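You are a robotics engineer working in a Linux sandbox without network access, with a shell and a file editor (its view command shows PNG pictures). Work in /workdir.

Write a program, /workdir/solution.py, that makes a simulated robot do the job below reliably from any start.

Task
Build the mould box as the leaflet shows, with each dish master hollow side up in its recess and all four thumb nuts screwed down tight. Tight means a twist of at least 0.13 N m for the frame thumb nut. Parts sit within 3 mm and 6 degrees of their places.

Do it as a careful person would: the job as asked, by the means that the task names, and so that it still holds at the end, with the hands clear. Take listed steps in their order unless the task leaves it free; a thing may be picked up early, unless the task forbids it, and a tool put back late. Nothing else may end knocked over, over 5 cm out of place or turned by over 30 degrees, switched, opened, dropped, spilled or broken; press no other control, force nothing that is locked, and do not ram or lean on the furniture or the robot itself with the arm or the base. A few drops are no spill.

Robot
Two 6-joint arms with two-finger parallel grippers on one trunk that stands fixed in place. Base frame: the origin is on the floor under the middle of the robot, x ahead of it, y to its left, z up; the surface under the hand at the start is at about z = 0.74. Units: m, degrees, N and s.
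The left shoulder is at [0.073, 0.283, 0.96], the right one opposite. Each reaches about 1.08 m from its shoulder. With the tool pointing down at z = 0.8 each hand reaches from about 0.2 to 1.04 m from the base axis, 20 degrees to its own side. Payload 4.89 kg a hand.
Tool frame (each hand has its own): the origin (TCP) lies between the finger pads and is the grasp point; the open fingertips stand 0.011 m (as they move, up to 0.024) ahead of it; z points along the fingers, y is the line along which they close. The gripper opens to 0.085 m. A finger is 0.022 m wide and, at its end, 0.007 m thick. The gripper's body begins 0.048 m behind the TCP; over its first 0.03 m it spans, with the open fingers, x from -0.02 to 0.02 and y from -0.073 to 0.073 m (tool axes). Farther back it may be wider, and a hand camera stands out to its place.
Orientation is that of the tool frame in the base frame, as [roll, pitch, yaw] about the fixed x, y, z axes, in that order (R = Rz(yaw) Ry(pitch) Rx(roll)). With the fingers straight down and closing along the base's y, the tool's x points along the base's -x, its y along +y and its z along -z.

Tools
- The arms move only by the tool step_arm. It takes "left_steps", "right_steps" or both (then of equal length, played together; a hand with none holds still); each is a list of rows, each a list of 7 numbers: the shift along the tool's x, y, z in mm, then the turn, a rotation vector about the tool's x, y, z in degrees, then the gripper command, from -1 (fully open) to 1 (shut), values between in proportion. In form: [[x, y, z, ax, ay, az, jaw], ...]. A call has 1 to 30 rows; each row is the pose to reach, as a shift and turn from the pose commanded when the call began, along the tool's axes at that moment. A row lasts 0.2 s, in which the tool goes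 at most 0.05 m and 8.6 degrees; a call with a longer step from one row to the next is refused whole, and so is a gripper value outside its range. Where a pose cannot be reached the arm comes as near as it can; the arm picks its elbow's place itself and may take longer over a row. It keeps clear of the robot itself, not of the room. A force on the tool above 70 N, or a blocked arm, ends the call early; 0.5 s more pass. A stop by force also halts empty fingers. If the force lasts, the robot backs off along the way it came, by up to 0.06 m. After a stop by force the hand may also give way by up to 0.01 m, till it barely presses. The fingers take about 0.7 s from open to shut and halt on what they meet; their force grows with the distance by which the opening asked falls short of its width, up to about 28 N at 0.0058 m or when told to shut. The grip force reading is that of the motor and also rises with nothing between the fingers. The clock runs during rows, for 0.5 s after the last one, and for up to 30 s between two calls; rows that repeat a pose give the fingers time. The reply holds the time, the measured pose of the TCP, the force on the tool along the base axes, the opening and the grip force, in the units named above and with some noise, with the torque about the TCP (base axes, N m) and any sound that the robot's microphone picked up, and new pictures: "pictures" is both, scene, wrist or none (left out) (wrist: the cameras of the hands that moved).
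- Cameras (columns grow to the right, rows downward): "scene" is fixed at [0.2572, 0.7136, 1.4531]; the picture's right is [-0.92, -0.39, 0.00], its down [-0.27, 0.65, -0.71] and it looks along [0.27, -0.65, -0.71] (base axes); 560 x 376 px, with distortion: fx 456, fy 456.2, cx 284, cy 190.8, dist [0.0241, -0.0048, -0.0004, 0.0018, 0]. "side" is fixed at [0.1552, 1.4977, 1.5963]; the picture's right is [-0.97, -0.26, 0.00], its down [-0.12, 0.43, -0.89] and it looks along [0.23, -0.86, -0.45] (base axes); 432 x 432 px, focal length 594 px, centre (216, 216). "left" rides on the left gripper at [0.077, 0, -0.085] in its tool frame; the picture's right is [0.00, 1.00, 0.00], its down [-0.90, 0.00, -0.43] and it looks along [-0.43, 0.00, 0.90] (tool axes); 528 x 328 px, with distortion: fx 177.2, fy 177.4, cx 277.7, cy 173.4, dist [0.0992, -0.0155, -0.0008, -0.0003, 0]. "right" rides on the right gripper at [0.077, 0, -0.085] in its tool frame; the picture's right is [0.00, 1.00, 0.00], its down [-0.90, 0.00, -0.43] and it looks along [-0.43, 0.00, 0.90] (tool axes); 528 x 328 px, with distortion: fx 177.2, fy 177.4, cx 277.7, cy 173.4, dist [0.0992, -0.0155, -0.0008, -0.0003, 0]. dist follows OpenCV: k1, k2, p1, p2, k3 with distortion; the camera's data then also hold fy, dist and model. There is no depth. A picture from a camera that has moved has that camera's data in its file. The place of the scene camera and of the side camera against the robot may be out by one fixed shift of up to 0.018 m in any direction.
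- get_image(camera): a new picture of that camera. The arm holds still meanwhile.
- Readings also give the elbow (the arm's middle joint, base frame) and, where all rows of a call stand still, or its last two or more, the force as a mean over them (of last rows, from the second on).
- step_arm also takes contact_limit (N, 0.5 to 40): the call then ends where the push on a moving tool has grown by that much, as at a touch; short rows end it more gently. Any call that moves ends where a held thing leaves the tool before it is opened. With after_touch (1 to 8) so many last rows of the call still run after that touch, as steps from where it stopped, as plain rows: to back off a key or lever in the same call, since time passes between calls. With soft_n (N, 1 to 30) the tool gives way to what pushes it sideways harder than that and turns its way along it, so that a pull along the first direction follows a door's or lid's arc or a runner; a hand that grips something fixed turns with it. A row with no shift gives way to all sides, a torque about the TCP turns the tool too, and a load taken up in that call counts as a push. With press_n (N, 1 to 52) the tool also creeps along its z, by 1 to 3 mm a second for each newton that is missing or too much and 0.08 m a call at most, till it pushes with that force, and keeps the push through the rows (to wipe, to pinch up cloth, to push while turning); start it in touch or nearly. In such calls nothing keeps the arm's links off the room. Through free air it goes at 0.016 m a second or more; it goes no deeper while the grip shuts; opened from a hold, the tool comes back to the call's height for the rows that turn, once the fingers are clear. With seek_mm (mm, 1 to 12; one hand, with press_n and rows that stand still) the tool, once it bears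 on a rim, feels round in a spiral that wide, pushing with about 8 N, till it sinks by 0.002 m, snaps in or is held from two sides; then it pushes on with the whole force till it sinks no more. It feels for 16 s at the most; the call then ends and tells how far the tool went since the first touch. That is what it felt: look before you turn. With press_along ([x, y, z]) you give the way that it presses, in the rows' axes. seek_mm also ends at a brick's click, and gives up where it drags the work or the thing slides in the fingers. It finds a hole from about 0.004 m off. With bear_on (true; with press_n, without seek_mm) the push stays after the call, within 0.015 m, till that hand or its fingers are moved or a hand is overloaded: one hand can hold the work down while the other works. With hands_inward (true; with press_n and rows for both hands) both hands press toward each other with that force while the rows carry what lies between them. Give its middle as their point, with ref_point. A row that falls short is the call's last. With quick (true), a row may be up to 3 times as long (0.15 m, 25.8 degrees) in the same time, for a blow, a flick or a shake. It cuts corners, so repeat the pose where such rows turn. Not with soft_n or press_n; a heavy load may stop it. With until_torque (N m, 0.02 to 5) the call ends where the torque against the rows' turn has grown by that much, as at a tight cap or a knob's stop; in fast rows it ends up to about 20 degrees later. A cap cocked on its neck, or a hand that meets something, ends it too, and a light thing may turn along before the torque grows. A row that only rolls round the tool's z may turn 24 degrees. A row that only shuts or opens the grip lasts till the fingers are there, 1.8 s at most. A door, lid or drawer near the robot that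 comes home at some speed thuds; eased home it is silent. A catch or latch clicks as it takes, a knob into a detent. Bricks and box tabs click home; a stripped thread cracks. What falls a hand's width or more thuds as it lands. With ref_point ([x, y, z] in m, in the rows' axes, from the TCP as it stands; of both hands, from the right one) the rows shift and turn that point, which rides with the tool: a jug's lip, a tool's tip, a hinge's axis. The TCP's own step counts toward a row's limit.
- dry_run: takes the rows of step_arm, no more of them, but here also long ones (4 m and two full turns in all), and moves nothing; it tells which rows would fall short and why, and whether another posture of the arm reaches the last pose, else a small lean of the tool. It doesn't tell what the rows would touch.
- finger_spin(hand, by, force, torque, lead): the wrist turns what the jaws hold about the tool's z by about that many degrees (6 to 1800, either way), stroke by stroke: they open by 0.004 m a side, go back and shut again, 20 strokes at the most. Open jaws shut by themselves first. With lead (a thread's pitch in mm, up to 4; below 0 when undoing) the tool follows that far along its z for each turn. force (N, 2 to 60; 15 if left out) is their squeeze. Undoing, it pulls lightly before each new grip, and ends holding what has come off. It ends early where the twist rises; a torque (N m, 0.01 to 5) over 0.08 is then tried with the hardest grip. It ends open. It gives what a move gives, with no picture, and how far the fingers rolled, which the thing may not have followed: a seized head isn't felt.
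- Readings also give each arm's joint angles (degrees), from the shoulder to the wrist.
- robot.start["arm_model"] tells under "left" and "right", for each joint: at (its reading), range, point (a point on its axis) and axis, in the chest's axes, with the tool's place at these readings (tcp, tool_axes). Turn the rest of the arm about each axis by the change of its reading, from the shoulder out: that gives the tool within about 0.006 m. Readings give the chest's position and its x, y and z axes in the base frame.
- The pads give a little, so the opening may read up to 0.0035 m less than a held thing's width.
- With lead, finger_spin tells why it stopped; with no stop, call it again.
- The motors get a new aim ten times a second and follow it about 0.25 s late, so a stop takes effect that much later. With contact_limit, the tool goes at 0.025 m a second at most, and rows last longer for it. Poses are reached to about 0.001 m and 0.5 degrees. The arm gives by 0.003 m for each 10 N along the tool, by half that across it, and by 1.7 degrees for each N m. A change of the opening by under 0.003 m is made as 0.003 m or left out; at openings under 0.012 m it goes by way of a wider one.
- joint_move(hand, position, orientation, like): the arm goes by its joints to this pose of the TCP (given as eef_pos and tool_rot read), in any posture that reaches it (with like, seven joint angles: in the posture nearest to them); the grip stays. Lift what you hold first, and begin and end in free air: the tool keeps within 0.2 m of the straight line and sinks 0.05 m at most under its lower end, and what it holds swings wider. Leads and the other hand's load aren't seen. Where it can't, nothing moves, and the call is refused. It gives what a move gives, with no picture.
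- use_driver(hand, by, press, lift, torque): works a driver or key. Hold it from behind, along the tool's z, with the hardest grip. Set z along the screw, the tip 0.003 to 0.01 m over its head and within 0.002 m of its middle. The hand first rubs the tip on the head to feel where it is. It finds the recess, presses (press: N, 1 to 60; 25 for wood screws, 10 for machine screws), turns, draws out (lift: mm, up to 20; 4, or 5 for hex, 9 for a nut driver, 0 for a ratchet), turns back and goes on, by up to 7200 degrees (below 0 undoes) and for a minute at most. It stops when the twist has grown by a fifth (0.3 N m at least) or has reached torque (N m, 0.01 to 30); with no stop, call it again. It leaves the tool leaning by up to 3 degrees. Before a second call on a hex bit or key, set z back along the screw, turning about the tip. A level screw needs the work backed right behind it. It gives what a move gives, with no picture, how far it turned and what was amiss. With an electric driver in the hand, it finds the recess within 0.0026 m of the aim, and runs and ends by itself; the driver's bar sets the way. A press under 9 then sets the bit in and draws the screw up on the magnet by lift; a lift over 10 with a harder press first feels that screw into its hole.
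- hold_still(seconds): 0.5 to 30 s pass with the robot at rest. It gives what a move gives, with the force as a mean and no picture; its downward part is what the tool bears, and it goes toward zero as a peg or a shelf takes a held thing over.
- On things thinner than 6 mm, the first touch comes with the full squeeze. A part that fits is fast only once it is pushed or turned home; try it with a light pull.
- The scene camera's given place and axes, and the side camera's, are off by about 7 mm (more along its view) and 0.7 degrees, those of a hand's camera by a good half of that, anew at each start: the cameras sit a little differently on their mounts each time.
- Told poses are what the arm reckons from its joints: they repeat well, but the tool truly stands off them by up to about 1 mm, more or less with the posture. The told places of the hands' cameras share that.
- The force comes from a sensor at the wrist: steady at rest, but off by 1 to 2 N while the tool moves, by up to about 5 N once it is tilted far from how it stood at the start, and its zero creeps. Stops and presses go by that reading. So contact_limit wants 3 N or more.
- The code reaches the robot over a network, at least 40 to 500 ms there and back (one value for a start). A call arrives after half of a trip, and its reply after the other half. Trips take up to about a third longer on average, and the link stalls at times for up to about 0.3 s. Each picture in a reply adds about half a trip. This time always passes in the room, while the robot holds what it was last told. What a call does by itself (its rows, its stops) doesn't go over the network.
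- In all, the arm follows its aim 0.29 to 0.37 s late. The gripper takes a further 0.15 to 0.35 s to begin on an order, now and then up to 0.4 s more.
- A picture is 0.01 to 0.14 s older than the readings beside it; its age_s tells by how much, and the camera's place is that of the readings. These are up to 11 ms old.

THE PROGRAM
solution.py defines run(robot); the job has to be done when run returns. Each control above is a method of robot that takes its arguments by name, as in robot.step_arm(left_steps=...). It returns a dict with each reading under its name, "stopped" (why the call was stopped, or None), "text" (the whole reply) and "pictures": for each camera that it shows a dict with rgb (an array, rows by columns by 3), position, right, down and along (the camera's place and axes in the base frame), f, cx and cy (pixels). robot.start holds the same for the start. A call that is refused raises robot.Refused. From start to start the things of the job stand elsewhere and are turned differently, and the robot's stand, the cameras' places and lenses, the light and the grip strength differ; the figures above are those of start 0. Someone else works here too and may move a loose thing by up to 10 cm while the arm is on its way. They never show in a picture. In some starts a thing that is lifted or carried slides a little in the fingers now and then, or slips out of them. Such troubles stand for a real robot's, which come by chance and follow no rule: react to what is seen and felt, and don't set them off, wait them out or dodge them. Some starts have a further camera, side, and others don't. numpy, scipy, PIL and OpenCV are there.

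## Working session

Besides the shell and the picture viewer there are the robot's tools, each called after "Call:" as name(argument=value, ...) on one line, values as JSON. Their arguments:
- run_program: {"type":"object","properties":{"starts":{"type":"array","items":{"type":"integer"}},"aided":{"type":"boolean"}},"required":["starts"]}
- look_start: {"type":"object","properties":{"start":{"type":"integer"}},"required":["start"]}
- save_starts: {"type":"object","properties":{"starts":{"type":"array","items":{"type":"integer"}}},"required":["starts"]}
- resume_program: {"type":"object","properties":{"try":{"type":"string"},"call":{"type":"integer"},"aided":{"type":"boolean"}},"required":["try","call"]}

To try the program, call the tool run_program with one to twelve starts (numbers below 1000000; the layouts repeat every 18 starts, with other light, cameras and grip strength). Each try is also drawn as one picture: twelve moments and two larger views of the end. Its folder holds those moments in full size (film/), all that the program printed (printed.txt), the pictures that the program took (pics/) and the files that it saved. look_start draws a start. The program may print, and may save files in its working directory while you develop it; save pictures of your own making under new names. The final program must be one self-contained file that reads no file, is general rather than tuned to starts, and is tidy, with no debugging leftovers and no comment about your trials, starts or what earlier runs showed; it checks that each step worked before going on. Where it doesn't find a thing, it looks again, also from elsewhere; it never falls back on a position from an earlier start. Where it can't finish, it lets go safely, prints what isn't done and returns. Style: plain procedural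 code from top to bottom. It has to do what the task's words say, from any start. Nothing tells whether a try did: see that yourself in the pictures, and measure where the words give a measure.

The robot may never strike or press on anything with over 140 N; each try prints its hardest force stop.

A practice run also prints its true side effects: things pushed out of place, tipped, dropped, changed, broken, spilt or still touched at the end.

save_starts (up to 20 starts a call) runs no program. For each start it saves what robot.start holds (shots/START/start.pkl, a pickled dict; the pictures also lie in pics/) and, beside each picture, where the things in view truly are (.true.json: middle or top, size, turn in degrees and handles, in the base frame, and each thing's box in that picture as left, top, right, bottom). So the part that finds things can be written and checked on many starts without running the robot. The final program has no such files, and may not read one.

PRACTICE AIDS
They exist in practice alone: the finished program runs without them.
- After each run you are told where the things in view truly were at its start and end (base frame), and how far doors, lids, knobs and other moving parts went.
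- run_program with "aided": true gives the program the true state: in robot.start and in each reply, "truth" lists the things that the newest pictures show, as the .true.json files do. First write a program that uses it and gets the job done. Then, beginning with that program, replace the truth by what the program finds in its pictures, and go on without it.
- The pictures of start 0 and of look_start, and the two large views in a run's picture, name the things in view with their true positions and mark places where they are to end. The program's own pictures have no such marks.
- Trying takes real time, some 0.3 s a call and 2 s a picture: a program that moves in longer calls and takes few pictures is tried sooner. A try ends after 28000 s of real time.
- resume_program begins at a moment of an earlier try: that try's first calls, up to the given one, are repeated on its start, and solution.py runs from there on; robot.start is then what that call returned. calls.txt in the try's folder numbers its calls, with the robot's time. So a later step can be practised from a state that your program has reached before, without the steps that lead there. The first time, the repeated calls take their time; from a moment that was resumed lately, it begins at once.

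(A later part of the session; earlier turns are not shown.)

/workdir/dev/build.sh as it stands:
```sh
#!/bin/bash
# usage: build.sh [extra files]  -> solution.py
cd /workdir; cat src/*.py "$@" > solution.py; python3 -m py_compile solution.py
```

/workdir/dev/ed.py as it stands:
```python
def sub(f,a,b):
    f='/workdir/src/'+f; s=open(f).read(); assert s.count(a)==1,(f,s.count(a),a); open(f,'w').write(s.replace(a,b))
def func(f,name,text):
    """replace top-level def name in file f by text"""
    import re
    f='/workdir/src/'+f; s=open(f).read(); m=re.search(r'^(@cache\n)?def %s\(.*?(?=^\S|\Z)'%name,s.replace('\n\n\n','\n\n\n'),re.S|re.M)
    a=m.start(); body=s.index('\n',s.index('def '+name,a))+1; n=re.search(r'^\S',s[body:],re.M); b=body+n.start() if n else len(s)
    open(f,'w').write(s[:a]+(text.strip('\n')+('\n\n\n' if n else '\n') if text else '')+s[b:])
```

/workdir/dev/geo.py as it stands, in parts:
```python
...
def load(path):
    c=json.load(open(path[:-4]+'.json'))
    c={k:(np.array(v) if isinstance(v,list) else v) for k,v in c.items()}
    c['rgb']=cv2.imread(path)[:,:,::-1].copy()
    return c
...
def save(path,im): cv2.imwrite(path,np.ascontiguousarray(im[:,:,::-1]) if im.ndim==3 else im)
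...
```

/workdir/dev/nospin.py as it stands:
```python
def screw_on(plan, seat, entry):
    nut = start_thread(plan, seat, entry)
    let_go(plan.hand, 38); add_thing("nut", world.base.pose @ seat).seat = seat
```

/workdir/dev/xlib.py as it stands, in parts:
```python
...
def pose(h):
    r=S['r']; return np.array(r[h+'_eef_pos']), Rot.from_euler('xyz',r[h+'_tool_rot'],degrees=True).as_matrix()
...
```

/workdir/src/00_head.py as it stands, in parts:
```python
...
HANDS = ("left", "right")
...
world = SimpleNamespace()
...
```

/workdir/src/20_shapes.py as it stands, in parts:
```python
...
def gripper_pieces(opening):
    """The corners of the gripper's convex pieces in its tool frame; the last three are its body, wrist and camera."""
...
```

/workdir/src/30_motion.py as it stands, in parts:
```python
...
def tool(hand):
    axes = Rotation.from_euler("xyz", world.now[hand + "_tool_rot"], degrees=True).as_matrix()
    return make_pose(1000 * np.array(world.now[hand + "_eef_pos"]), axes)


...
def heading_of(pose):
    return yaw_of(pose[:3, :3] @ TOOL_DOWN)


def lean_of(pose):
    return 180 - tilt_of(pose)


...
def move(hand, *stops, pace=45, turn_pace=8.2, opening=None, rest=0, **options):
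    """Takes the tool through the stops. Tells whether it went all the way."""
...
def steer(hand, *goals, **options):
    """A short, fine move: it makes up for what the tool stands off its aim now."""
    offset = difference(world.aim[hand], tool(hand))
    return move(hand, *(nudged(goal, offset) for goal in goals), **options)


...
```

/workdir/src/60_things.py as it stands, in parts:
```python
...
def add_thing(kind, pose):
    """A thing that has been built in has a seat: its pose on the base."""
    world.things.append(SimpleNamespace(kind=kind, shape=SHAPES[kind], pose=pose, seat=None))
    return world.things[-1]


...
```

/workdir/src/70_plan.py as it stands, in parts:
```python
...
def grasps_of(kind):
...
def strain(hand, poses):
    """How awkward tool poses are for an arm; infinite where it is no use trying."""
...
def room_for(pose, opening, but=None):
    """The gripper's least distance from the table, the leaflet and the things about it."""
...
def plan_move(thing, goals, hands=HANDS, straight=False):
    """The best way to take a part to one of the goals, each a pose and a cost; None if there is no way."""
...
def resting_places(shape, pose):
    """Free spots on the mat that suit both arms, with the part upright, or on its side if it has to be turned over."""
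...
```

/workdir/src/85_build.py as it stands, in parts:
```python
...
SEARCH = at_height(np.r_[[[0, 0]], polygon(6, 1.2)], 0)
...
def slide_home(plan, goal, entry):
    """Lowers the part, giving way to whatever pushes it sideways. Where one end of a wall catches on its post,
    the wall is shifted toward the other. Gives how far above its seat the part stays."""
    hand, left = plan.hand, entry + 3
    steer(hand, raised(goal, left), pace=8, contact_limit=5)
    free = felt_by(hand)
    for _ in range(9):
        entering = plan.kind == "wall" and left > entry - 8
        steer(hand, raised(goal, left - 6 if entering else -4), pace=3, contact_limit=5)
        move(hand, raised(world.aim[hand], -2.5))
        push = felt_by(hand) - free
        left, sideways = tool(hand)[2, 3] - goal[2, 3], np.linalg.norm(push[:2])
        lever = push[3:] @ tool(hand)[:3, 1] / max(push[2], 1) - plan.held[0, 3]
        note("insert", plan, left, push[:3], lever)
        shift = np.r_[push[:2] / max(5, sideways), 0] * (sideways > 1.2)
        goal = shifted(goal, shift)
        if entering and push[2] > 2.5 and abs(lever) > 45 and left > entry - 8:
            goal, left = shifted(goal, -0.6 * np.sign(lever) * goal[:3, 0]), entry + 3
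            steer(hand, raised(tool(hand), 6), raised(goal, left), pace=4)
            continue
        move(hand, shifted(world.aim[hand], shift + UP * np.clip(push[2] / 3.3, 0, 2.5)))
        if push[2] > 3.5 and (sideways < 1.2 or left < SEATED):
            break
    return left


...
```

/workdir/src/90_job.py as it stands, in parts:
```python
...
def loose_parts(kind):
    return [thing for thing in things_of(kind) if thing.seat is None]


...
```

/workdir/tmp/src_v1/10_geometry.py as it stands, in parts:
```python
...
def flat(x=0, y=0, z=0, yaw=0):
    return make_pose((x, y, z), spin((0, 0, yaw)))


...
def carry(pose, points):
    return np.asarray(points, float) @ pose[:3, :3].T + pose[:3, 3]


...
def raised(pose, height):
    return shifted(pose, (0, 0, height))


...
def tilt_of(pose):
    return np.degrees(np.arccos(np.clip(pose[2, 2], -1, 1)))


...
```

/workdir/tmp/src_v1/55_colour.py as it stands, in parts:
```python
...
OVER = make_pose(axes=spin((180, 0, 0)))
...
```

```bash
cd /workdir && python3 - <<'EOF'
exec(open('/workdir/dev/ed.py').read())
sub('85_build.py','''            steer(hand, raised(tool(hand), 6), raised(goal, left), pace=4)
''','''            move(hand, raised(world.aim[hand], 7), pace=4)
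            steer(hand, raised(goal, left))
''')
EOF
dev/build.sh dev/log.py dev/nospin.py; cat > dev/sum.sh <<'EOF'
#!/bin/bash
# short summary of runs: troubles, relays, slides, retries
for r in "$@"; do echo "== $r  $(tail -1 $r/notes.txt | cut -c1-12) inserts $(grep -c insert $r/notes.txt) grips $(grep -c gripped $r/notes.txt) $(cat $r/printed.txt | tail -1 | cut -c1-80)"; grep "TROUBLE\|SLID\|relay\|stop:\|heard\|SEARCH\|met\|missed\|Error\|reach" $r/notes.txt | cut -c1-150 | uniq | head -${N:-14}; done
EOF
chmod +x dev/sum.sh
```

```text
(no output)
```

Call:
run_program(starts=[6,8,11,3], aided=true)

```text
start 6: the program ran to its end; ended at 1136 s after 822 calls; force stops 0; side effects: none; picture: runs/019_start6/film.png
truly, at the start (base frame, m): mould box base middle [0.491, 0.053, 0.792], turned -176.0 degrees; round dish master middle [0.237, 0.446, 0.757], turned -152.0 degrees; hexagonal dish master middle [0.31, 0.177, 0.761], turned -75.0 degrees; square dish master middle [0.316, 0.245, 0.761], turned 61.0 degrees; triangular dish master middle [0.238, 0.212, 0.757], turned -4.0 degrees; orange divider middle [0.298, -0.228, 0.773], turned -90.0 degrees; teal divider middle [0.35, -0.228, 0.773], turned -90.0 degrees; grooved corner post middle [0.329, 0.118, 0.776], turned -113.0 degrees; grooved corner post middle [0.481, -0.118, 0.776], turned -85.0 degrees; grooved corner post middle [0.229, -0.256, 0.753], turned -176.0 degrees; grooved corner post middle [0.233, 0.037, 0.767], turned 10.0 degrees; wall panel middle [0.402, -0.228, 0.775], turned -90.0 degrees; wall panel middle [0.454, -0.227, 0.775], turned -90.0 degrees; wall panel middle [0.506, -0.227, 0.775], turned -90.0 degrees; wall panel middle [0.558, -0.226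, 0.775], turned -90.0 degrees; top frame middle [0.483, 0.328, 0.765], turned -90.0 degrees
truly, at the end (base frame, m): mould box base middle [0.49, 0.053, 0.792], turned -176.0 degrees; round dish master middle [0.533, 0.016, 0.778], turned -155.0 degrees; hexagonal dish master middle [0.453, 0.011, 0.778], turned 4.0 degrees; square dish master middle [0.528, 0.096, 0.778], turned 93.0 degrees; triangular dish master middle [0.438, 0.098, 0.778], turned -57.0 degrees; orange divider middle [0.49, 0.054, 0.788], turned 4.0 degrees; teal divider middle [0.49, 0.054, 0.788], turned -86.0 degrees; grooved corner post middle [0.411, -0.036, 0.794], turned -87.0 degrees; grooved corner post middle [0.57, 0.144, 0.794], turned -86.0 degrees; grooved corner post middle [0.401, 0.133, 0.794], turned -176.0 degrees; grooved corner post middle [0.581, -0.026, 0.794], turned 3.0 degrees; wall panel middle [0.496, -0.031, 0.796], turned 3.0 degrees; wall panel middle [0.486, 0.138, 0.796], turned 4.0 degrees; wall panel middle [0.575, 0.059, 0.796], turned -86.0 degrees; wall panel middle [0.406, 0.048, 0.796], turned -87.0 degrees; top frame middle [0.491, 0.054, 0.825], turned -86.0 degrees
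The mould box is built.

start 8: the program ran to its end; ended at 1538 s after 910 calls; force stops 0; side effects: none; picture: runs/019_start8/film.png
truly, at the start (base frame, m): mould box base middle [0.682, -0.03, 0.792], turned -94.0 degrees; round dish master middle [0.479, 0.371, 0.758], turned 8.0 degrees; hexagonal dish master middle [0.477, -0.024, 0.761], turned 84.0 degrees; square dish master middle [0.47, 0.308, 0.757], turned -89.0 degrees; triangular dish master middle [0.537, 0.099, 0.761], turned 51.0 degrees; orange divider middle [0.479, -0.301, 0.773], turned -94.0 degrees; teal divider middle [0.531, -0.305, 0.773], turned -94.0 degrees; grooved corner post middle [0.504, -0.189, 0.776], turned 148.0 degrees; grooved corner post middle [0.431, 0.159, 0.753], turned 88.0 degrees; grooved corner post middle [0.554, -0.181, 0.776], turned -157.0 degrees; grooved corner post middle [0.701, -0.19, 0.776], turned 49.0 degrees; wall panel middle [0.582, -0.309, 0.775], turned -94.0 degrees; wall panel middle [0.634, -0.312, 0.775], turned -94.0 degrees; wall panel middle [0.686, -0.316, 0.775], turned -94.0 degrees; wall panel middle [0.738, -0.32, 0.775], turned -94.0 degrees; top frame middle [0.71, 0.238, 0.765], turned -94.0 degrees
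truly, at the end (base frame, m): mould box base middle [0.682, -0.029, 0.792], turned -94.0 degrees; round dish master middle [0.725, 0.007, 0.778], turned -41.0 degrees; hexagonal dish master middle [0.719, -0.072, 0.778], turned 86.0 degrees; square dish master middle [0.645, 0.014, 0.778], turned -95.0 degrees; triangular dish master middle [0.63, -0.075, 0.778], turned 25.0 degrees; orange divider middle [0.682, -0.029, 0.788], turned -95.0 degrees; teal divider middle [0.682, -0.029, 0.788], turned 175.0 degrees; grooved corner post middle [0.604, 0.062, 0.794], turned 176.0 degrees; grooved corner post middle [0.773, 0.049, 0.794], turned 86.0 degrees; grooved corner post middle [0.591, -0.107, 0.794], turned 175.0 degrees; grooved corner post middle [0.76, -0.12, 0.794], turned 86.0 degrees; wall panel middle [0.675, -0.113, 0.796], turned 175.0 degrees; wall panel middle [0.688, 0.055, 0.796], turned 175.0 degrees; wall panel middle [0.598, -0.022, 0.796], turned -95.0 degrees; wall panel middle [0.766, -0.035, 0.796], turned -95.0 degrees; top frame middle [0.682, -0.029, 0.825], turned -95.0 degrees
The mould box is built.

start 11: the program crashed; ended at 1241 s after 737 calls; force stops 0; side effects: none; picture: runs/019_start11/film.png
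truly, at the start (base frame, m): mould box base middle [0.681, -0.061, 0.792], turned -90.0 degrees; round dish master middle [0.455, 0.222, 0.76], turned 47.0 degrees; hexagonal dish master middle [0.443, 0.004, 0.757], turned -32.0 degrees; square dish master middle [0.446, 0.343, 0.757], turned -102.0 degrees; triangular dish master middle [0.517, 0.083, 0.761], turned 7.0 degrees; orange divider middle [0.498, -0.346, 0.773], turned -90.0 degrees; teal divider middle [0.55, -0.346, 0.773], turned -90.0 degrees; grooved corner post middle [0.417, -0.048, 0.753], turned -120.0 degrees; grooved corner post middle [0.522, 0.004, 0.776], turned 93.0 degrees; grooved corner post middle [0.433, -0.184, 0.767], turned -95.0 degrees; grooved corner post middle [0.462, -0.291, 0.776], turned -11.0 degrees; wall panel middle [0.602, -0.346, 0.775], turned -90.0 degrees; wall panel middle [0.654, -0.346, 0.775], turned -90.0 degrees; wall panel middle [0.706, -0.347, 0.775], turned -90.0 degrees; wall panel middle [0.758, -0.347, 0.775], turned -90.0 degrees; top frame middle [0.69, 0.209, 0.765], turned -90.0 degrees
truly, at the end (base frame, m): mould box base middle [0.681, -0.061, 0.792], turned -90.0 degrees; round dish master middle [0.721, -0.022, 0.778], turned 0.0 degrees; hexagonal dish master middle [0.721, -0.102, 0.778], turned -90.0 degrees; square dish master middle [0.641, -0.021, 0.778], turned -90.0 degrees; triangular dish master middle [0.633, -0.111, 0.778], turned 30.0 degrees; orange divider middle [0.681, -0.062, 0.788], turned -90.0 degrees; teal divider middle [0.681, -0.061, 0.788], turned 180.0 degrees; grooved corner post middle [0.767, 0.023, 0.794], turned -180.0 degrees; grooved corner post middle [0.597, 0.024, 0.794], turned 90.0 degrees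; grooved corner post middle [0.596, -0.146, 0.794], turned -91.0 degrees; grooved corner post middle [0.766, -0.147, 0.794], turned 1.0 degrees; wall panel middle [0.657, 0.072, 0.764], turned -180.0 degrees; wall panel middle [0.682, 0.023, 0.796], turned 180.0 degrees; wall panel middle [0.681, -0.147, 0.796], turned 179.0 degrees; wall panel middle [0.597, -0.06, 0.796], turned -90.0 degrees; top frame middle [0.69, 0.209, 0.765], turned -90.0 degrees
Traceback (most recent call last):
  File "solution.py", line 1548, in run
    try: _run(robot)
         ~~~~^^^^^^^
  File "solution.py", line 1494, in run
    build()
    ~~~~~^^
  File "solution.py", line 1473, in build
    fetch_and_fit(kind, entry, free_seats(kind, seats))
    ~~~~~~~~~~~~~^^^^^^^^^^^^^^^^^^^^^^^^^^^^^^^^^^^^^^
  File "solution.py", line 1526, in fetch_and_fit
    snapshot(); say("STEP", kind); return _fetch(kind, *a)
                                          ~~~~~~^^^^^^^^^^
  File "solution.py", line 1438, in fetch_and_fit
    search()
    ~~~~~~^^
  File "solution.py", line 1553, in search
    if world.searches > 2: raise RuntimeError("too many searches")
                           ^^^^^^^^^^^^^^^^^^^^^^^^^^^^^^^^^^^^^^^
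RuntimeError: too many searches

start 3: the program ran to its end; ended at 1174 s after 724 calls; force stops 0; side effects: none; picture: runs/019_start3/film.png
truly, at the start (base frame, m): mould box base middle [0.673, 0.052, 0.792], turned -90.0 degrees; round dish master middle [0.468, 0.333, 0.761], turned 75.0 degrees; hexagonal dish master middle [0.567, -0.103, 0.761], turned 107.0 degrees; square dish master middle [0.511, 0.446, 0.761], turned 31.0 degrees; triangular dish master middle [0.509, 0.103, 0.761], turned -148.0 degrees; orange divider middle [0.489, -0.232, 0.773], turned -90.0 degrees; teal divider middle [0.541, -0.232, 0.773], turned -90.0 degrees; grooved corner post middle [0.455, 0.031, 0.776], turned 160.0 degrees; grooved corner post middle [0.452, -0.124, 0.776], turned 53.0 degrees; grooved corner post middle [0.775, -0.101, 0.776], turned 33.0 degrees; grooved corner post middle [0.5, -0.082, 0.776], turned -90.0 degrees; wall panel middle [0.593, -0.233, 0.775], turned -90.0 degrees; wall panel middle [0.645, -0.233, 0.775], turned -90.0 degrees; wall panel middle [0.697, -0.234, 0.775], turned -90.0 degrees; wall panel middle [0.749, -0.234, 0.775], turned -90.0 degrees; top frame middle [0.683, 0.322, 0.765], turned -90.0 degrees
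truly, at the end (base frame, m): mould box base middle [0.674, 0.052, 0.792], turned -90.0 degrees; round dish master middle [0.714, 0.092, 0.778], turned 78.0 degrees; hexagonal dish master middle [0.714, 0.011, 0.778], turned 30.0 degrees; square dish master middle [0.634, 0.092, 0.778], turned 0.0 degrees; triangular dish master middle [0.632, 0.012, 0.778], turned -91.0 degrees; orange divider middle [0.674, 0.052, 0.788], turned 89.0 degrees; teal divider middle [0.674, 0.052, 0.788], turned 180.0 degrees; grooved corner post middle [0.588, -0.032, 0.794], turned 179.0 degrees; grooved corner post middle [0.589, 0.137, 0.794], turned 89.0 degrees; grooved corner post middle [0.758, -0.034, 0.794], turned -1.0 degrees; grooved corner post middle [0.76, 0.136, 0.794], turned -91.0 degrees; wall panel middle [0.673, -0.033, 0.796], turned 0.0 degrees; wall panel middle [0.589, 0.053, 0.796], turned -90.0 degrees; wall panel middle [0.674, 0.137, 0.796], turned 0.0 degrees; wall panel middle [0.759, 0.051, 0.796], turned -90.0 degrees; top frame middle [0.674, 0.052, 0.825], turned -90.0 degrees
Stopped: the nut could not be built in.
```

```bash
cd /workdir; N=22 dev/sum.sh runs/019_start{6,8,11,3}
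```

```text
== runs/019_start6   1128 #817   inserts 27 grips 26 The mould box is built.
  110 #75 relay round dish left cost 126 open 62 width 46.8 heading -10 lean 31 -> heading -15 [296.4 -44.8 761. ]
  530 #392 relay post right cost 110 open 42 width 26.0 heading 3 lean 54 -> heading -0 [296.6 -64.8 776. ]
  535 #394   hold 95 [-0.6 -0.   0. ] SLID [-3.   0.2  6.2] gain 0.24 0.86
  653 #482   hold 113 [0.5 0.1 0. ] SLID [0.9 4.6 4.5] gain 0.35 0.89
  656 #484   hold 114 [ 0.2  0.1 -0. ] SLID [0.9 4.3 4.4] gain 0.29 0.91
  855 #636 relay nut left cost 71 open 38 width 21.6 heading -37 lean 15 -> heading -15 [313.9 215.4 755. ]
  889 #656 relay nut left cost 63 open 38 width 21.1 heading 10 lean 15 -> heading -0 [314.7 135.4 755. ]
  999 #731 relay nut left cost 134 open 38 width 22.1 heading -1 lean 30 -> heading -0 [313.9 215.4 755. ]
 1066 #777    stop: stopped in row 3 (left hand): the held thing left the tool; the commanded pose is now the measured one
 1066 #777 TROUBLE the nut has slipped out of the fingers
== runs/019_start8   1528 #905   inserts 51 grips 24 The mould box is built.
  635 #366 relay post left cost 107 open 42 width 26.0 heading -2 lean 54 -> heading -0 [504.7  64.3 776. ]
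  640 #368   hold 90 [-1.2  0.  -0. ] SLID [-3.5  1.2  7.7] gain 0.36 0.91
  914 #536   hold 123 [-0.4  0.1 -0. ] SLID [-2.4 -3.5 -2.7] gain 0.23 0.85
  935 #547   hold 126 [ 0.1 -0.1 -0. ] SLID [ 3.6 -3.8 -5. ] gain 0.22 0.85
 1182 #711 TROUBLE the frame does not go in
 1240 #746   hold 153 [ 0.2 -0.   0. ] SLID [0.3 2.1 0.1] gain 0.13 0.74
 1379 #828 relay nut left cost 60 open 38 width 22.1 heading 76 lean 32 -> heading -0 [514.1 183.9 755. ]
 1472 #876 relay nut left cost 76 open 38 width 22.1 heading 77 lean 46 -> heading -0 [514.1 183.9 755. ]
== runs/019_start11   inserts 28 grips 20 RuntimeError: too many searches
   36 #19     left hand out of reach, approached as far as the arm can row 5 (row 5: the arm is stretched; short by 0.006 m and 2.0 degrees)
  127 #65    stop: stopped in row 11 (right hand): the held thing left the tool; the commanded pose is now the measured one
  127 #65 TROUBLE the round dish has slipped out of the fingers
  625 #368 relay post right cost 128 open 42 width 26.0 heading -20 lean 44 -> heading 0 [ 498.8 -116.7  776. ]
  631 #370   hold 96 [-0.2  0.  -0. ] SLID [-3.7  7.2  1.5] gain 0.21 0.91
  727 #425   hold 108 [-0.2  0.1 -0. ] SLID [-0.1 -3.4 -1.4] gain 0.12 0.80
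  782 #457 TROUBLE the wall does not sit as it should
  802 #472   hold 117 [-1.  -0.1 -0. ] SLID [-2.5 -2.1 -4.7] gain 0.22 0.74
  805 #474   hold 118 [-1.3 -0.1 -0. ] SLID [-2.5 -2.1 -4.9] gain 0.16 0.74
  816 #479   missed [ 1.  -0.3  0.5] w 0.0
  821 #482 TROUBLE the grip missed the wall
  961 #573   hold 136 [ 0.6 -0.1  0. ] SLID [0.4 1.1 1.7] gain 0.24 0.84
  965 #575   hold 137 [ 0.9 -0.2  0. ] SLID [0.3 4.2 2.5] gain 0.29 0.82
  987 #586   hold 140 [ 0.9 -0.2  0. ] SLID [ 1.3  1.3 -1.1] gain 0.13 0.73
 1070 #637 SEARCH
 1113 #661     left hand out of reach, approached as far as the arm can row 5 (row 5: joint 3 at its end (1 is at the shoulder); short by 0.006 m and 
 1155 #687 TROUBLE no wall is found
 1155 #687 SEARCH
 1198 #711     left hand out of reach, approached as far as the arm can row 5 (row 5: joint 3 at its end (1 is at the shoulder); short by 0.006 m and 
 1241 #737 TROUBLE no wall is found
    if world.searches > 2: raise RuntimeError("too many searches")
RuntimeError: too many searches
== runs/019_start3   1001 #723 T inserts 32 grips 31 Stopped: the nut could not be built in.
  337 #241   hold 63 [-0.3 -0.1  0. ] SLID [ 0.3 -2.5 -6.5] gain 0.13 0.84
  630 #452   hold 107 [ 0.1 -0.1  0. ] SLID [ 2.4  4.4 -0.9] gain 0.18 0.73
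  632 #454   hold 108 [ 0.3 -0.1 -0. ] SLID [ 2.   0.9 -4.8] gain 0.19 0.84
  648 #463   hold 110 [ 0.4 -0.1  0. ] SLID [ 2.1  1.9 -7.4] gain 0.26 0.84
  651 #465   hold 111 [ 0.4 -0.1 -0. ] SLID [ 1.7  1.4 -6.5] gain 0.17 0.87
  767 #554   hold 126 [ 0.2  0.1 -0. ] SLID [-0.8  4.3  1.2] gain 0.15 0.76
  769 #556   hold 127 [-0.5  0.1 -0. ] SLID [ 0.7 -3.6 -9.9] gain 0.38 0.87
 1001 #714 TROUBLE the nut cannot be gripped where it lies
 1001 #715 TROUBLE the nut cannot be gripped where it lies
 1001 #716 TROUBLE the nut cannot be gripped where it lies
 1001 #717 TROUBLE the nut cannot be gripped where it lies
 1001 #718 TROUBLE the nut cannot be gripped where it lies
 1001 #719 TROUBLE the nut cannot be gripped where it lies
 1001 #720 TROUBLE the nut cannot be gripped where it lies
 1001 #721 TROUBLE the nut cannot be gripped where it lies
 1001 #722 TROUBLE the nut cannot be gripped where it lies
 1001 #723 TROUBLE the nut cannot be gripped where it lies
```

```bash
cd /workdir && awk '$1>700 && $1<1072' runs/019_start11/notes.txt | grep -v "    base" | cut -c1-135
```

```text
  710 #414   refit wall view 105 [ 601.5 -346.2  774.5] tilt 0 moved [ 0.3 -2.8  0. ] 0.93
  717 #420   gripped 106 [-0.2  0.1 -0. ] seeming [ 0.5 -0.3  0.7] 0.69
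  719 #421 plan wall right cost 7 open 22 width 5.9 heading 90 lean 1 -> heading -0 [681.4  23.7 795.3]
  724 #423   hold 107 [-0.2  0.  -0. ] best [-0.2 -2.7 -1.1] gain 0.11 0.85
  727 #425   hold 108 [-0.2  0.1 -0. ] SLID [-0.1 -3.4 -1.4] gain 0.12 0.80
  740 #431   gripped 109 [-0.5  0.1 -0. ] seeming [ 0.8 -1.1  0.5] 0.79
  747 #434   hold 110 [ 0.1  0.  -0. ] best [-0.  -2.4 -0.9] gain 0.08 0.83
  750 #436   hold 111 [ 0.2  0.1 -0. ] best [ 0.3 -3.1 -1.2] gain 0.10 0.81
  757 #441   insert 44.47 [ 0.3 -0.2  0.1] 81.40 [0.7 0.2 0.3] w 5.9
  762 #445   insert 36.57 [ 0.5 -0.2 -1.2] 101.57 [ 0.9  0.2 -1. ] w 5.9
  770 #449   insert 0.37 [ 0.1 -1.2  4.1] 28.62 [ 0.5 -0.8  4.3] w 5.9
  782 #457   placed [-1.2 -1.3 10.1 -0.1  3.4  0.3] 0.78 [0.7 0.5 0.6] w 85.1
  782 #457 TROUBLE the wall does not sit as it should
  782 #457 STEP wall
  789 #463   refit wall view 115 [678.   24.6 805.1] tilt 3 moved [-1.8  0.  -0.2] 0.73
  797 #469   gripped 116 [-0.3 -0.3  0. ] seeming [-0.6  0.1 -0.7] 0.59
  799 #470 plan wall right cost 4 open 22 width 5.9 heading -0 lean 4 -> heading -0 [681.4  23.7 795.3]
  802 #472   hold 117 [-1.  -0.1 -0. ] SLID [-2.5 -2.1 -4.7] gain 0.22 0.74
  805 #474   hold 118 [-1.3 -0.1 -0. ] SLID [-2.5 -2.1 -4.9] gain 0.16 0.74
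  816 #479   missed [ 1.  -0.3  0.5] w 0.0
  821 #482 TROUBLE the grip missed the wall
  821 #482 STEP wall
  829 #488   refit wall view 120 [ 653.6 -346.4  774.3] tilt 0 moved [ 0.4 -2.2  0. ] 0.93
  837 #494   gripped 121 [-0.2  0.1 -0. ] seeming [ 0.2 -0.1  0.5] 0.69
  839 #495 plan wall right cost 7 open 22 width 5.9 heading 90 lean 0 -> heading -0 [681.4  23.7 795.3]
  844 #497   hold 122 [-0.2  0.1 -0. ] best [ 0.1 -3.1 -1. ] gain 0.02 0.82
  847 #499   hold 123 [-0.2  0.1 -0. ] best [ 0.2 -3.5 -1. ] gain 0.09 0.84
  854 #504   insert 45.31 [0.4 0.1 0.6] 71.53 [0.9 0.3 0.1] w 5.9
  859 #508   insert 36.41 [0.3 0.4 0.5] 71.20 [0.8 0.6 0. ] w 5.9
  867 #512   insert 0.01 [0.6 0.2 4.3] -31.94 [1.1 0.4 3.8] w 5.9
  879 #520   placed [ 0.1  0.5  0.6 -0.2 -0.3 -0.1] 0.78 [ 0.4  0.7 -0.2] w 84.8
  879 #520 STEP wall
  888 #526   refit wall view 127 [ 705.5 -346.6  774.2] tilt 0 moved [ 0.3 -0.3 -0. ] 0.93
  896 #532   gripped 128 [-0.3  0.1 -0. ] seeming [ 0.1 -1.  -0.3] 0.76
  898 #533 plan wall right cost 6 open 22 width 5.9 heading 90 lean 0 -> heading -0 [ 680.6 -146.4  795.6]
  902 #535   hold 129 [ 0.   0.1 -0. ] best [ 0.4 -2.8 -0.8] gain 0.06 0.87
  906 #537   hold 130 [ 0.1  0.1 -0. ] best [ 0.3 -2.6 -0.8] gain 0.06 0.87
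  913 #542   insert 44.16 [-0.4 -0.4 -0.1] -38.56 [ 0.7  0.4 -0.3] w 5.9
  918 #546   insert 35.56 [-0.6 -0.6 -0.6] -68.99 [ 0.5  0.2 -0.8] w 5.9
  926 #550   insert -0.24 [-0.9 -0.8  5.2] 28.46 [0.2 0.  5. ] w 5.9
  938 #558   placed [-0.7  0.5  0.9 -0.1  0.7 -0.3] 0.83 [0.7 0.8 0.1] w 85.1
  938 #558 STEP wall
  947 #564   refit wall view 134 [ 757.2 -346.9  774.8] tilt 0 moved [-0.1 -1.8 -0. ] 0.91
  955 #570   gripped 135 [-0.2  0.1 -0. ] seeming [ 0.2 -1.5 -0.3] 0.78
  957 #571 plan wall right cost 15 open 22 width 5.9 heading 90 lean 0 -> heading 90 [595.9 -60.9 795.3]
  961 #573   hold 136 [ 0.6 -0.1  0. ] SLID [0.4 1.1 1.7] gain 0.24 0.84
  965 #575   hold 137 [ 0.9 -0.2  0. ] SLID [0.3 4.2 2.5] gain 0.29 0.82
  977 #581   gripped 138 [-0.8  0.1 -0. ] seeming [ 0.4 -1.  -0.4] 0.80
  984 #584   hold 139 [ 0.5 -0.1  0. ] best [2.9 2.  4.1] gain 0.02 0.85
  987 #586   hold 140 [ 0.9 -0.2  0. ] SLID [ 1.3  1.3 -1.1] gain 0.13 0.73
  994 #591   insert 43.80 [0.6 0.5 0.1] 72.32 [0.8 0.3 0.1] w 5.9
  999 #595   insert 35.20 [ 0.6  0.4 -0.3] 71.58 [ 0.8  0.2 -0.3] w 5.9
 1006 #599   insert 5.30 [-0.5 -1.4  3.2] -81.63 [-0.3 -1.6  3.2] w 5.9
 1012 #603   insert 2.40 [ 0.5 -0.5  5.4] -43.57 [ 0.7 -0.7  5.4] w 5.9
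 1028 #611   gripped 141 [-1.5  0.1  0. ] seeming [ 0.6 -1.  -0.3] 0.79
 1034 #614   hold 142 [ 0.7 -0.1  0. ] best [ 1.3 -0.   1.3] gain 0.05 0.86
 1037 #616   hold 143 [ 0.6 -0.1  0. ] best [ 1.4 -0.2 -0.2] gain 0.18 0.74
 1045 #621   insert 44.73 [-0.2 -0.2 -0.4] 73.24 [ 0.  0. -1.] w 5.9
 1050 #625   insert 36.33 [-0.5 -0.1  0.7] 32.71 [-0.3  0.1  0.1] w 5.9
 1058 #629   insert 0.43 [-4.4  0.6  5.4] 32.80 [-4.2  0.8  4.8] w 5.9
 1070 #637   placed [-0.6  0.9  0.1  0.8 -0.   0. ] 0.86 [0.5 0.1 0. ] w 85.1
 1070 #637 STEP wall
 1070 #637 SEARCH
```

```bash
cd /workdir && cat > tmp/w4.py <<'EOF'
exec(open('dev/off.py').read())
run=sys.argv[1]
V,world.mount,TH=pickle.load(open(run+'/log.pkl','rb')); world.doubt={h:2.0 for h in HANDS}
ims=[np.uint8(V[int(i)].rgb) for i in sys.argv[2:]]
from PIL import Image
ims=[cv2.resize(i,None,fx=1.4,fy=1.4,interpolation=cv2.INTER_CUBIC) for i in ims]
if len(ims)%2: ims.append(0*ims[0])
Image.fromarray(np.vstack([np.hstack(ims[k:k+2]) for k in range(0,len(ims),2)])).save('tmp/a.png')
EOF
python3 tmp/w4.py runs/019_start11 112 113 144 145
```

```text
(no output)
```

View /workdir/tmp/a.png

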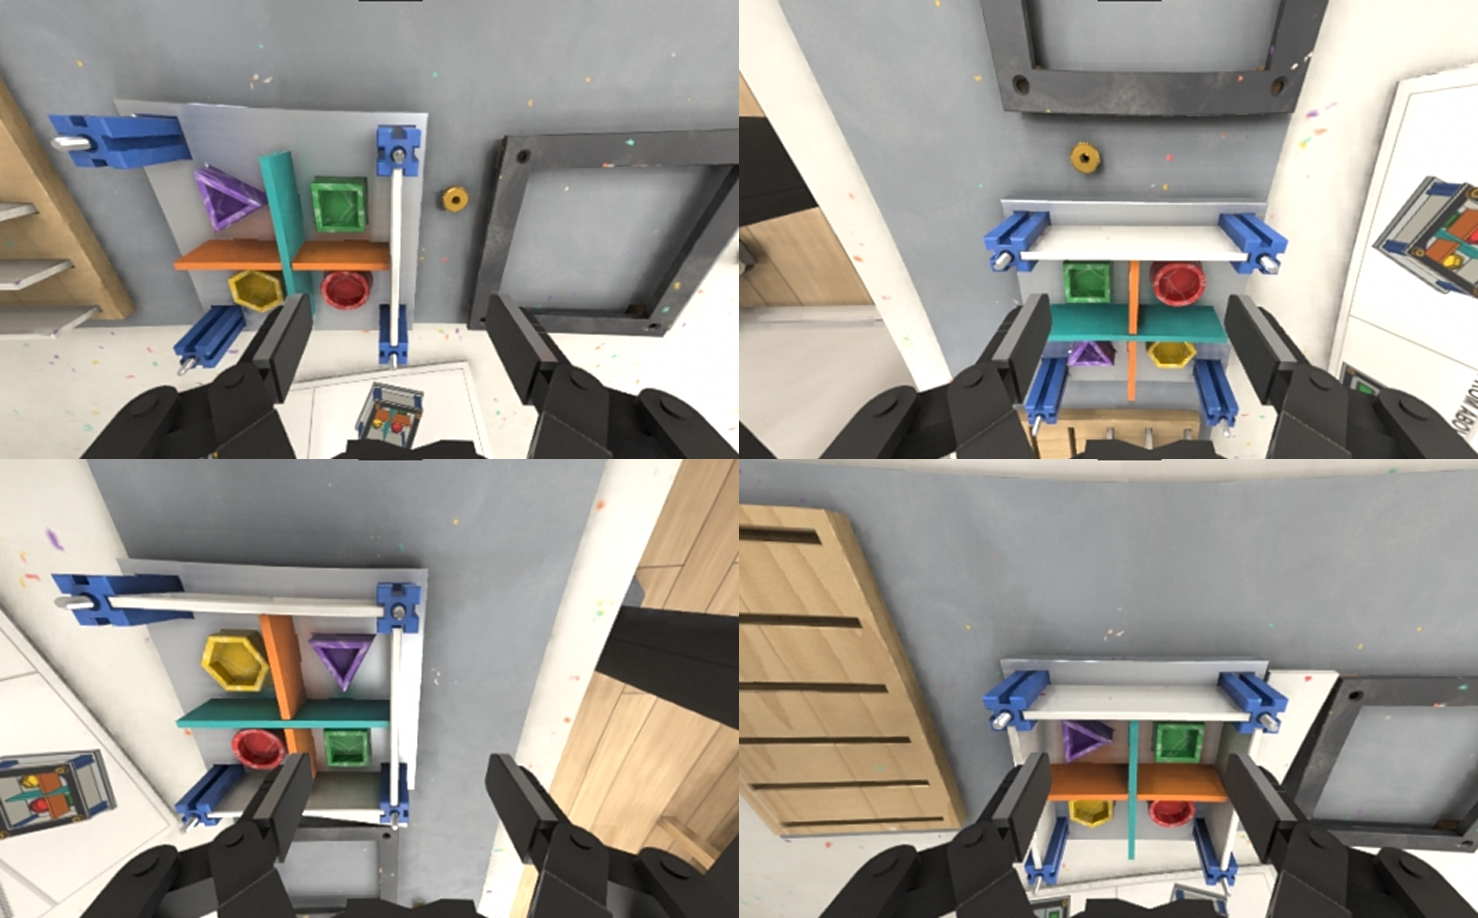

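```bash
cd /workdir && awk '/STEP frame/{f=1} /STEP nut/{f=0} f' runs/019_start8/notes.txt | grep -v "    base" | cut -c1-125 | sed -n '1,16p;34,60p'; awk '/STEP nut/{f=1} f' runs/019_start3/notes.txt | grep "refit\|plan" | cut -c1-125; python3 - <<'EOF'
exec(open('dev/off.py').read())
V,world.mount,TH=pickle.load(open('runs/019_start3/log.pkl','rb'))
for k,p,s in TH:
    if k in('nut','mat','block','base'): print(k,p[:3,3],'tilt %.0f'%tilt_of(p),p[:3,2].round(2).tolist(),s is not None)
EOF
```

```text
  968 #568 STEP frame
  980 #575   refit frame view 130 [709.8 238.3 766.1] tilt 0 moved [ 3.6  0.3 -0. ] 0.57
  989 #581   gripped 131 [ 0.  -0.2  0. ] seeming [ 0.   0.7 -0.1] 0.67
  991 #582 plan frame left cost 6 open 40 width 23.9 heading -5 lean 0 -> heading -5 [682.2 -29.9 823.9]
  995 #584   hold 132 [0.2 0.  0. ] best [0.2 1.1 0.4] gain 0.16 0.83
  998 #586   hold 133 [0.3 0.  0. ] best [0.3 1.  0.5] gain 0.17 0.83
 1007 #591   insert 1.91 [-1.   0.1  5.3] -14.52 [-1.2  1.7  4.9] w 23.9
 1012 #595   hold 134 [0.4 0.1 0. ] best [0.5 1.2 0.5] gain 0.27 0.83
 1016 #597   hold 135 [0.4 0.1 0. ] best [0.5 1.1 0.7] gain 0.28 0.86
 1024 #602   insert 10.93 [-1.7 -2.3  1.2] 150.43 [-2.4 -1.   0.4] w 23.9
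 1030 #606   insert 2.43 [-2.4 -2.6  5.8] 15.90 [-3.1 -1.3  5. ] w 23.9
 1035 #610   insert 2.13 [-0.3  0.1  4.3] -29.10 [-1.   1.4  3.5] w 23.9
 1040 #614   hold 136 [0.5 0.1 0. ] best [0.6 0.6 0.4] gain 0.31 0.83
 1043 #616   hold 137 [0.5 0.1 0. ] best [0.6 0.5 0.5] gain 0.32 0.84
 1051 #621   insert 12.92 [-0.6 -3.6  2.6] 70.39 [-0.9 -2.5  2. ] w 23.9
 1057 #625   insert 2.12 [ 0.2 -2.   3.8] -146.98 [-0.1 -0.9  3.2] w 23.9
 1156 #694   hold 144 [0.6 0.2 0. ] best [0.8 0.5 0.6] gain 0.34 0.83
 1160 #696   hold 145 [0.6 0.2 0. ] best [0.7 0.4 0.8] gain 0.35 0.84
 1168 #701   insert 11.13 [ 0.1  0.1 -0.1] 40.16 [-0.2  1.1 -1. ] w 23.9
 1174 #705   insert 1.93 [-7.4  1.9  7.3] -22.98 [-7.7  2.9  6.4] w 23.9
 1179 #709   insert 1.83 [-0.1  0.3  4. ] -74.26 [-0.4  1.3  3.1] w 23.9
 1182 #711 TROUBLE the frame does not go in
 1186 #713   hold 146 [0.8 0.2 0. ] best [0.8 0.8 0.9] gain 0.45 0.88
 1198 #718 STEP frame
 1205 #724   refit frame view 148 [709.6 238.  766. ] tilt 1 moved [ 0.3 -0.4 -0. ] 0.56
 1213 #730   gripped 149 [-0.2 -0.3  0. ] seeming [ 0.3  1.1 -0.4] 0.63
 1216 #731 plan frame left cost 6 open 40 width 23.9 heading -4 lean 0 -> heading -5 [682.2 -29.9 823.9]
 1220 #733   hold 150 [ 0.2 -0.   0. ] best [-0.1  0.7  1. ] gain 0.13 0.83
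 1223 #735   hold 151 [ 0.2 -0.1  0. ] best [-0.1  0.7  1.1] gain 0.17 0.84
 1232 #740   insert 2.74 [0.6 0.3 3.7] -102.22 [0.5 1.4 2.9] w 23.9
 1237 #744   hold 152 [ 0.3 -0.1  0. ] best [0.1 1.2 1.1] gain 0.20 0.83
 1240 #746   hold 153 [ 0.2 -0.   0. ] SLID [0.3 2.1 0.1] gain 0.13 0.74
 1248 #751   insert 8.93 [-2.  -3.1  1.2] 86.81 [-2.4 -2.   0.2] w 23.9
 1254 #755   insert 0.83 [-2.9 -0.4  5.8] -71.58 [-3.3  0.7  4.8] w 23.5
 1265 #763   placed [-0.5 -0.   0.4  0.1  0.1  0. ] 0.82 [-0.1  1.2  0.2] w 85.3
  866 #629   refit nut view 141 [501.9 391.2 754.9] tilt 0 moved [ 0.7  0.1 -0.3] 0.81
  874 #636 plan nut left cost 9 open 38 width 21.6 heading -12 lean 0 -> heading -0 [588.9 -33.  833.7]
  904 #655   refit nut view 146 [541.6 317.9 754.9] tilt 0 moved [ 0.8  0.3 -0.2] 0.83
  912 #662 plan nut left cost 9 open 38 width 22.0 heading -12 lean 0 -> heading -0 [759.4 136.5 833.9]
  941 #681   refit nut view 151 [713.2 291.9 754.9] tilt 0 moved [ 1.2 -0.4 -0.3] 0.86
  949 #688 plan nut left cost 9 open 38 width 22.0 heading 6 lean 0 -> heading -0 [589.4 137.  833.8]
  976 #707   refit nut view 156 [654.  467.4 750.8] tilt 88 moved [ 0.2 -1.2  4.7] 0.71
 1001 #713   refit nut view 158 [654.  466.1 750.7] tilt 90 moved [ 0.  -1.2 -0. ] 0.72
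mat [622.3  53.5 748.1] tilt 0 [0.0, -0.0, 1.0] False
base [674.2  51.8 769.8] tilt 0 [-0.0, -0.0, 1.0] False
block [767.9 406.9 761. ] tilt 0 [-0.0, 0.0, 1.0] False
block [598.  407.9 760.9] tilt 0 [-0.0, 0.0, 1.0] False
block [596.9 237.9 761.1] tilt 0 [-0.0, 0.0, 1.0] False
block [766.9 236.9 761.1] tilt 0 [-0.0, 0.0, 1.0] False
nut [654.  466.1 750.7] tilt 90 [-0.12, -0.99, -0.0] False
nut [588.9 -33.  833.7] tilt 0 [-0.0, -0.0, 1.0] True
nut [759.4 136.5 833.9] tilt 0 [-0.0, -0.0, 1.0] True
nut [589.4 137.  833.8] tilt 0 [-0.0, -0.0, 1.0] True
```

```bash
cd /workdir && cat >> dev/off.py <<'EOF'
def note(*a): pass
def state(run,call=None):
    S=pickle.load(open(run+'/states.pkl','rb'))
    M,TH,parked,aim,op=S[call if call is not None else max(S)]
    world.mount=M; world.things=[]; world.parked=parked; world.mishaps=[]; world.holding={}; world.aim=aim; world.opening=op; world.doubt={h:2.0 for h in HANDS}
    for k,p,s in TH:
        t=add_thing(k,p); t.seat=s
        if k in('base','mat','rack'): setattr(world,k,t)
EOF
cat > tmp/p3.py <<'EOF'
exec(open('dev/off.py').read())
state('runs/019_start3')
use=lambda h:None; in_reach=lambda *a:True
t=loose_parts('nut')[0]
print(plan_move(t,resting_places(t.shape,t.pose)))
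for g in grasps_of('nut'):
    p=t.pose@g.pose
    if np.isfinite(strain('left',p)) and abs(p[2,1])<0.2:
        r=room_for(p,22,t)
        if r>-1 and min(lean_of(g.pose),180-lean_of(g.pose))<50: print('lean %.0f head %.0f rel %.0f'%(lean_of(p),heading_of(p),lean_of(g.pose)),'room %.1f %.1f'%(r,room_for(p,29,t)),'cost',g.cost, 'place room %.1f'%max(min(carry(flat(0,0,6)@o@g.pose,np.vstack(gripper_pieces(22)))[:,2]) for o in (np.eye(4),OVER)))
EOF
python3 tmp/p3.py | sort | uniq | head -40
```

```text
       [  0. ,   0. ,   0. ,   1. ]]), array([[-0., -1., -0.,  0.],
       [  0. ,   0. ,   0. ,   1. ]]), target=(array([[  1. ,   0. ,   0. , 492.6],
       [  0. ,   0. ,   0. ,   1. ]]), width=22, cost=20, straight=np.False_), opening=38, goal=array([[ -0. ,  -1. ,  -0. , 492.6],
       [  0. ,   0. ,   1. , 755. ],
       [  0. ,   0. ,  -1. , 755. ],
       [  0. ,   1. ,   0. , 193.8],
       [  0.5,   0. ,   0.9, -21.7],
       [  0.9,   0. ,  -0.5,  16.5],
       [ -1. ,   0. ,   0. , 193.8],
       [ 0.,  0.,  0.,  1.]]), np.float64(7.915041516181151)), cost=np.float64(147.17086262543623))
       [ 0.,  0., -1.,  0.],
       [-1.,  0.,  0.,  0.],
lean 45 head -97 rel 135 room -0.4 -0.1 cost 20 place room -1.1
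lean 45 head -97 rel 135 room 0.8 1.1 cost 0 place room -3.9
lean 45 head -97 rel 135 room 2.2 2.5 cost 6 place room -2.5
lean 45 head -97 rel 135 room 3.6 3.9 cost 12 place room -1.1
lean 45 head -97 rel 135 room 4.8 5.1 cost 8 place room -3.9
lean 45 head -97 rel 135 room 6.2 6.5 cost 14 place room -2.5
lean 45 head -97 rel 135 room 7.6 7.9 cost 20 place room -1.1
lean 45 head -97 rel 45 room 1.0 0.7 cost 14 place room -2.5
lean 45 head -97 rel 45 room 1.0 0.7 cost 20 place room -1.1
lean 45 head -97 rel 45 room 1.0 0.7 cost 8 place room -3.9
lean 45 head 83 rel 135 room -0.4 -0.1 cost 20 place room -1.1
lean 45 head 83 rel 135 room 0.8 1.1 cost 0 place room -3.9
lean 45 head 83 rel 135 room 2.2 2.5 cost 6 place room -2.5
lean 45 head 83 rel 135 room 3.6 3.9 cost 12 place room -1.1
lean 45 head 83 rel 135 room 4.8 5.1 cost 8 place room -3.9
lean 45 head 83 rel 135 room 6.2 6.5 cost 14 place room -2.5
lean 45 head 83 rel 135 room 7.6 7.9 cost 20 place room -1.1
lean 45 head 83 rel 45 room 1.0 0.7 cost 14 place room -2.5
lean 45 head 83 rel 45 room 1.0 0.7 cost 20 place room -1.1
lean 45 head 83 rel 45 room 1.0 0.7 cost 8 place room -3.9
lean 60 head -97 rel 30 room 0.1 -0.1 cost 14 place room -0.4
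lean 60 head -97 rel 30 room 0.1 -0.1 cost 20 place room 1.4
lean 60 head -97 rel 30 room 0.1 -0.1 cost 8 place room -2.1
lean 60 head 83 rel 150 room -0.3 -0.1 cost 0 place room -2.1
lean 60 head 83 rel 150 room 0.7 0.9 cost 6 place room -0.4
lean 60 head 83 rel 150 room 1.7 1.9 cost 12 place room 1.4
lean 60 head 83 rel 150 room 3.7 3.9 cost 8 place room -2.1
lean 60 head 83 rel 150 room 4.7 4.9 cost 14 place room -0.4
```

```bash
cd /workdir && awk '$1>110 && $1<165' runs/019_start11/notes.txt | grep -v "    base" | cut -c1-150; echo; awk '$1>1052 && $1<1100' runs/019_start6/notes.txt | grep -v "    base" | cut -c1-150; sed -n 60,68p runs/019_start11/calls.txt;  sed -n 772,780p runs/019_start6/calls.txt; python3 tmp/w4.py runs/019_start11 26 27 28 29
```

```text
  112 #57   refit round dish view 25 [454.6 221.6 759.6] tilt 24 moved [ 0.1  0.8 -0.3] 0.84
  122 #63   gripped 26 [ 0.2 -0.1  0. ] seeming [-1.3  1.7 -0.3] 0.77
  124 #64 plan round dish right cost 32 open 62 width 46.8 heading -11 lean 24 -> heading -0 [721.  -21.4 777.4]
  127 #65    stop: stopped in row 11 (right hand): the held thing left the tool; the commanded pose is now the measured one
  127 #65 TROUBLE the round dish has slipped out of the fingers
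  140 #72 STEP round dish
  155 #79   refit round dish view 31 [552.7 137.2 760.6] tilt 2 moved [ 0.7 -0.1 -0.5] 0.93
  164 #85   gripped 32 [-0.5 -0.1  0. ] seeming [-0.9  1.2  0.1] 0.80

 1057 #770   refit nut view 169 [450.2 475.6 746.1] tilt 0 moved [ 0.2 -0.8  0.1] 0.81
 1064 #776   gripped 170 [-0.7 -0.  -0. ] seeming [ 0.3 -0.4 -0.5] 0.76
 1066 #777    stop: stopped in row 3 (left hand): the held thing left the tool; the commanded pose is now the measured one
 1066 #777 TROUBLE the nut has slipped out of the fingers
 1077 #784 STEP nut
 1084 #790   refit nut view 175 [451.4 475.7 746. ] tilt 0 moved [-0.3 -0.3  0. ] 0.86
 1092 #795   refit nut view 176 [451.6 476.  746. ] tilt 0 moved [ 0.2  0.4 -0. ] 0.80
60 116.3 s step_arm
61 120.0 s step_arm
62 122.3 s step_arm
63 122.7 s get_image
64 124.3 s step_arm
65 127.2 s step_arm
66 130.9 s step_arm
67 134.1 s step_arm
68 134.4 s get_image
772 1058.0 s dry_run
773 1059.5 s step_arm
774 1062.9 s step_arm
775 1064.2 s step_arm
776 1064.2 s get_image
777 1065.7 s step_arm
778 1071.2 s step_arm
779 1072.0 s step_arm
780 1072.1 s get_image
```

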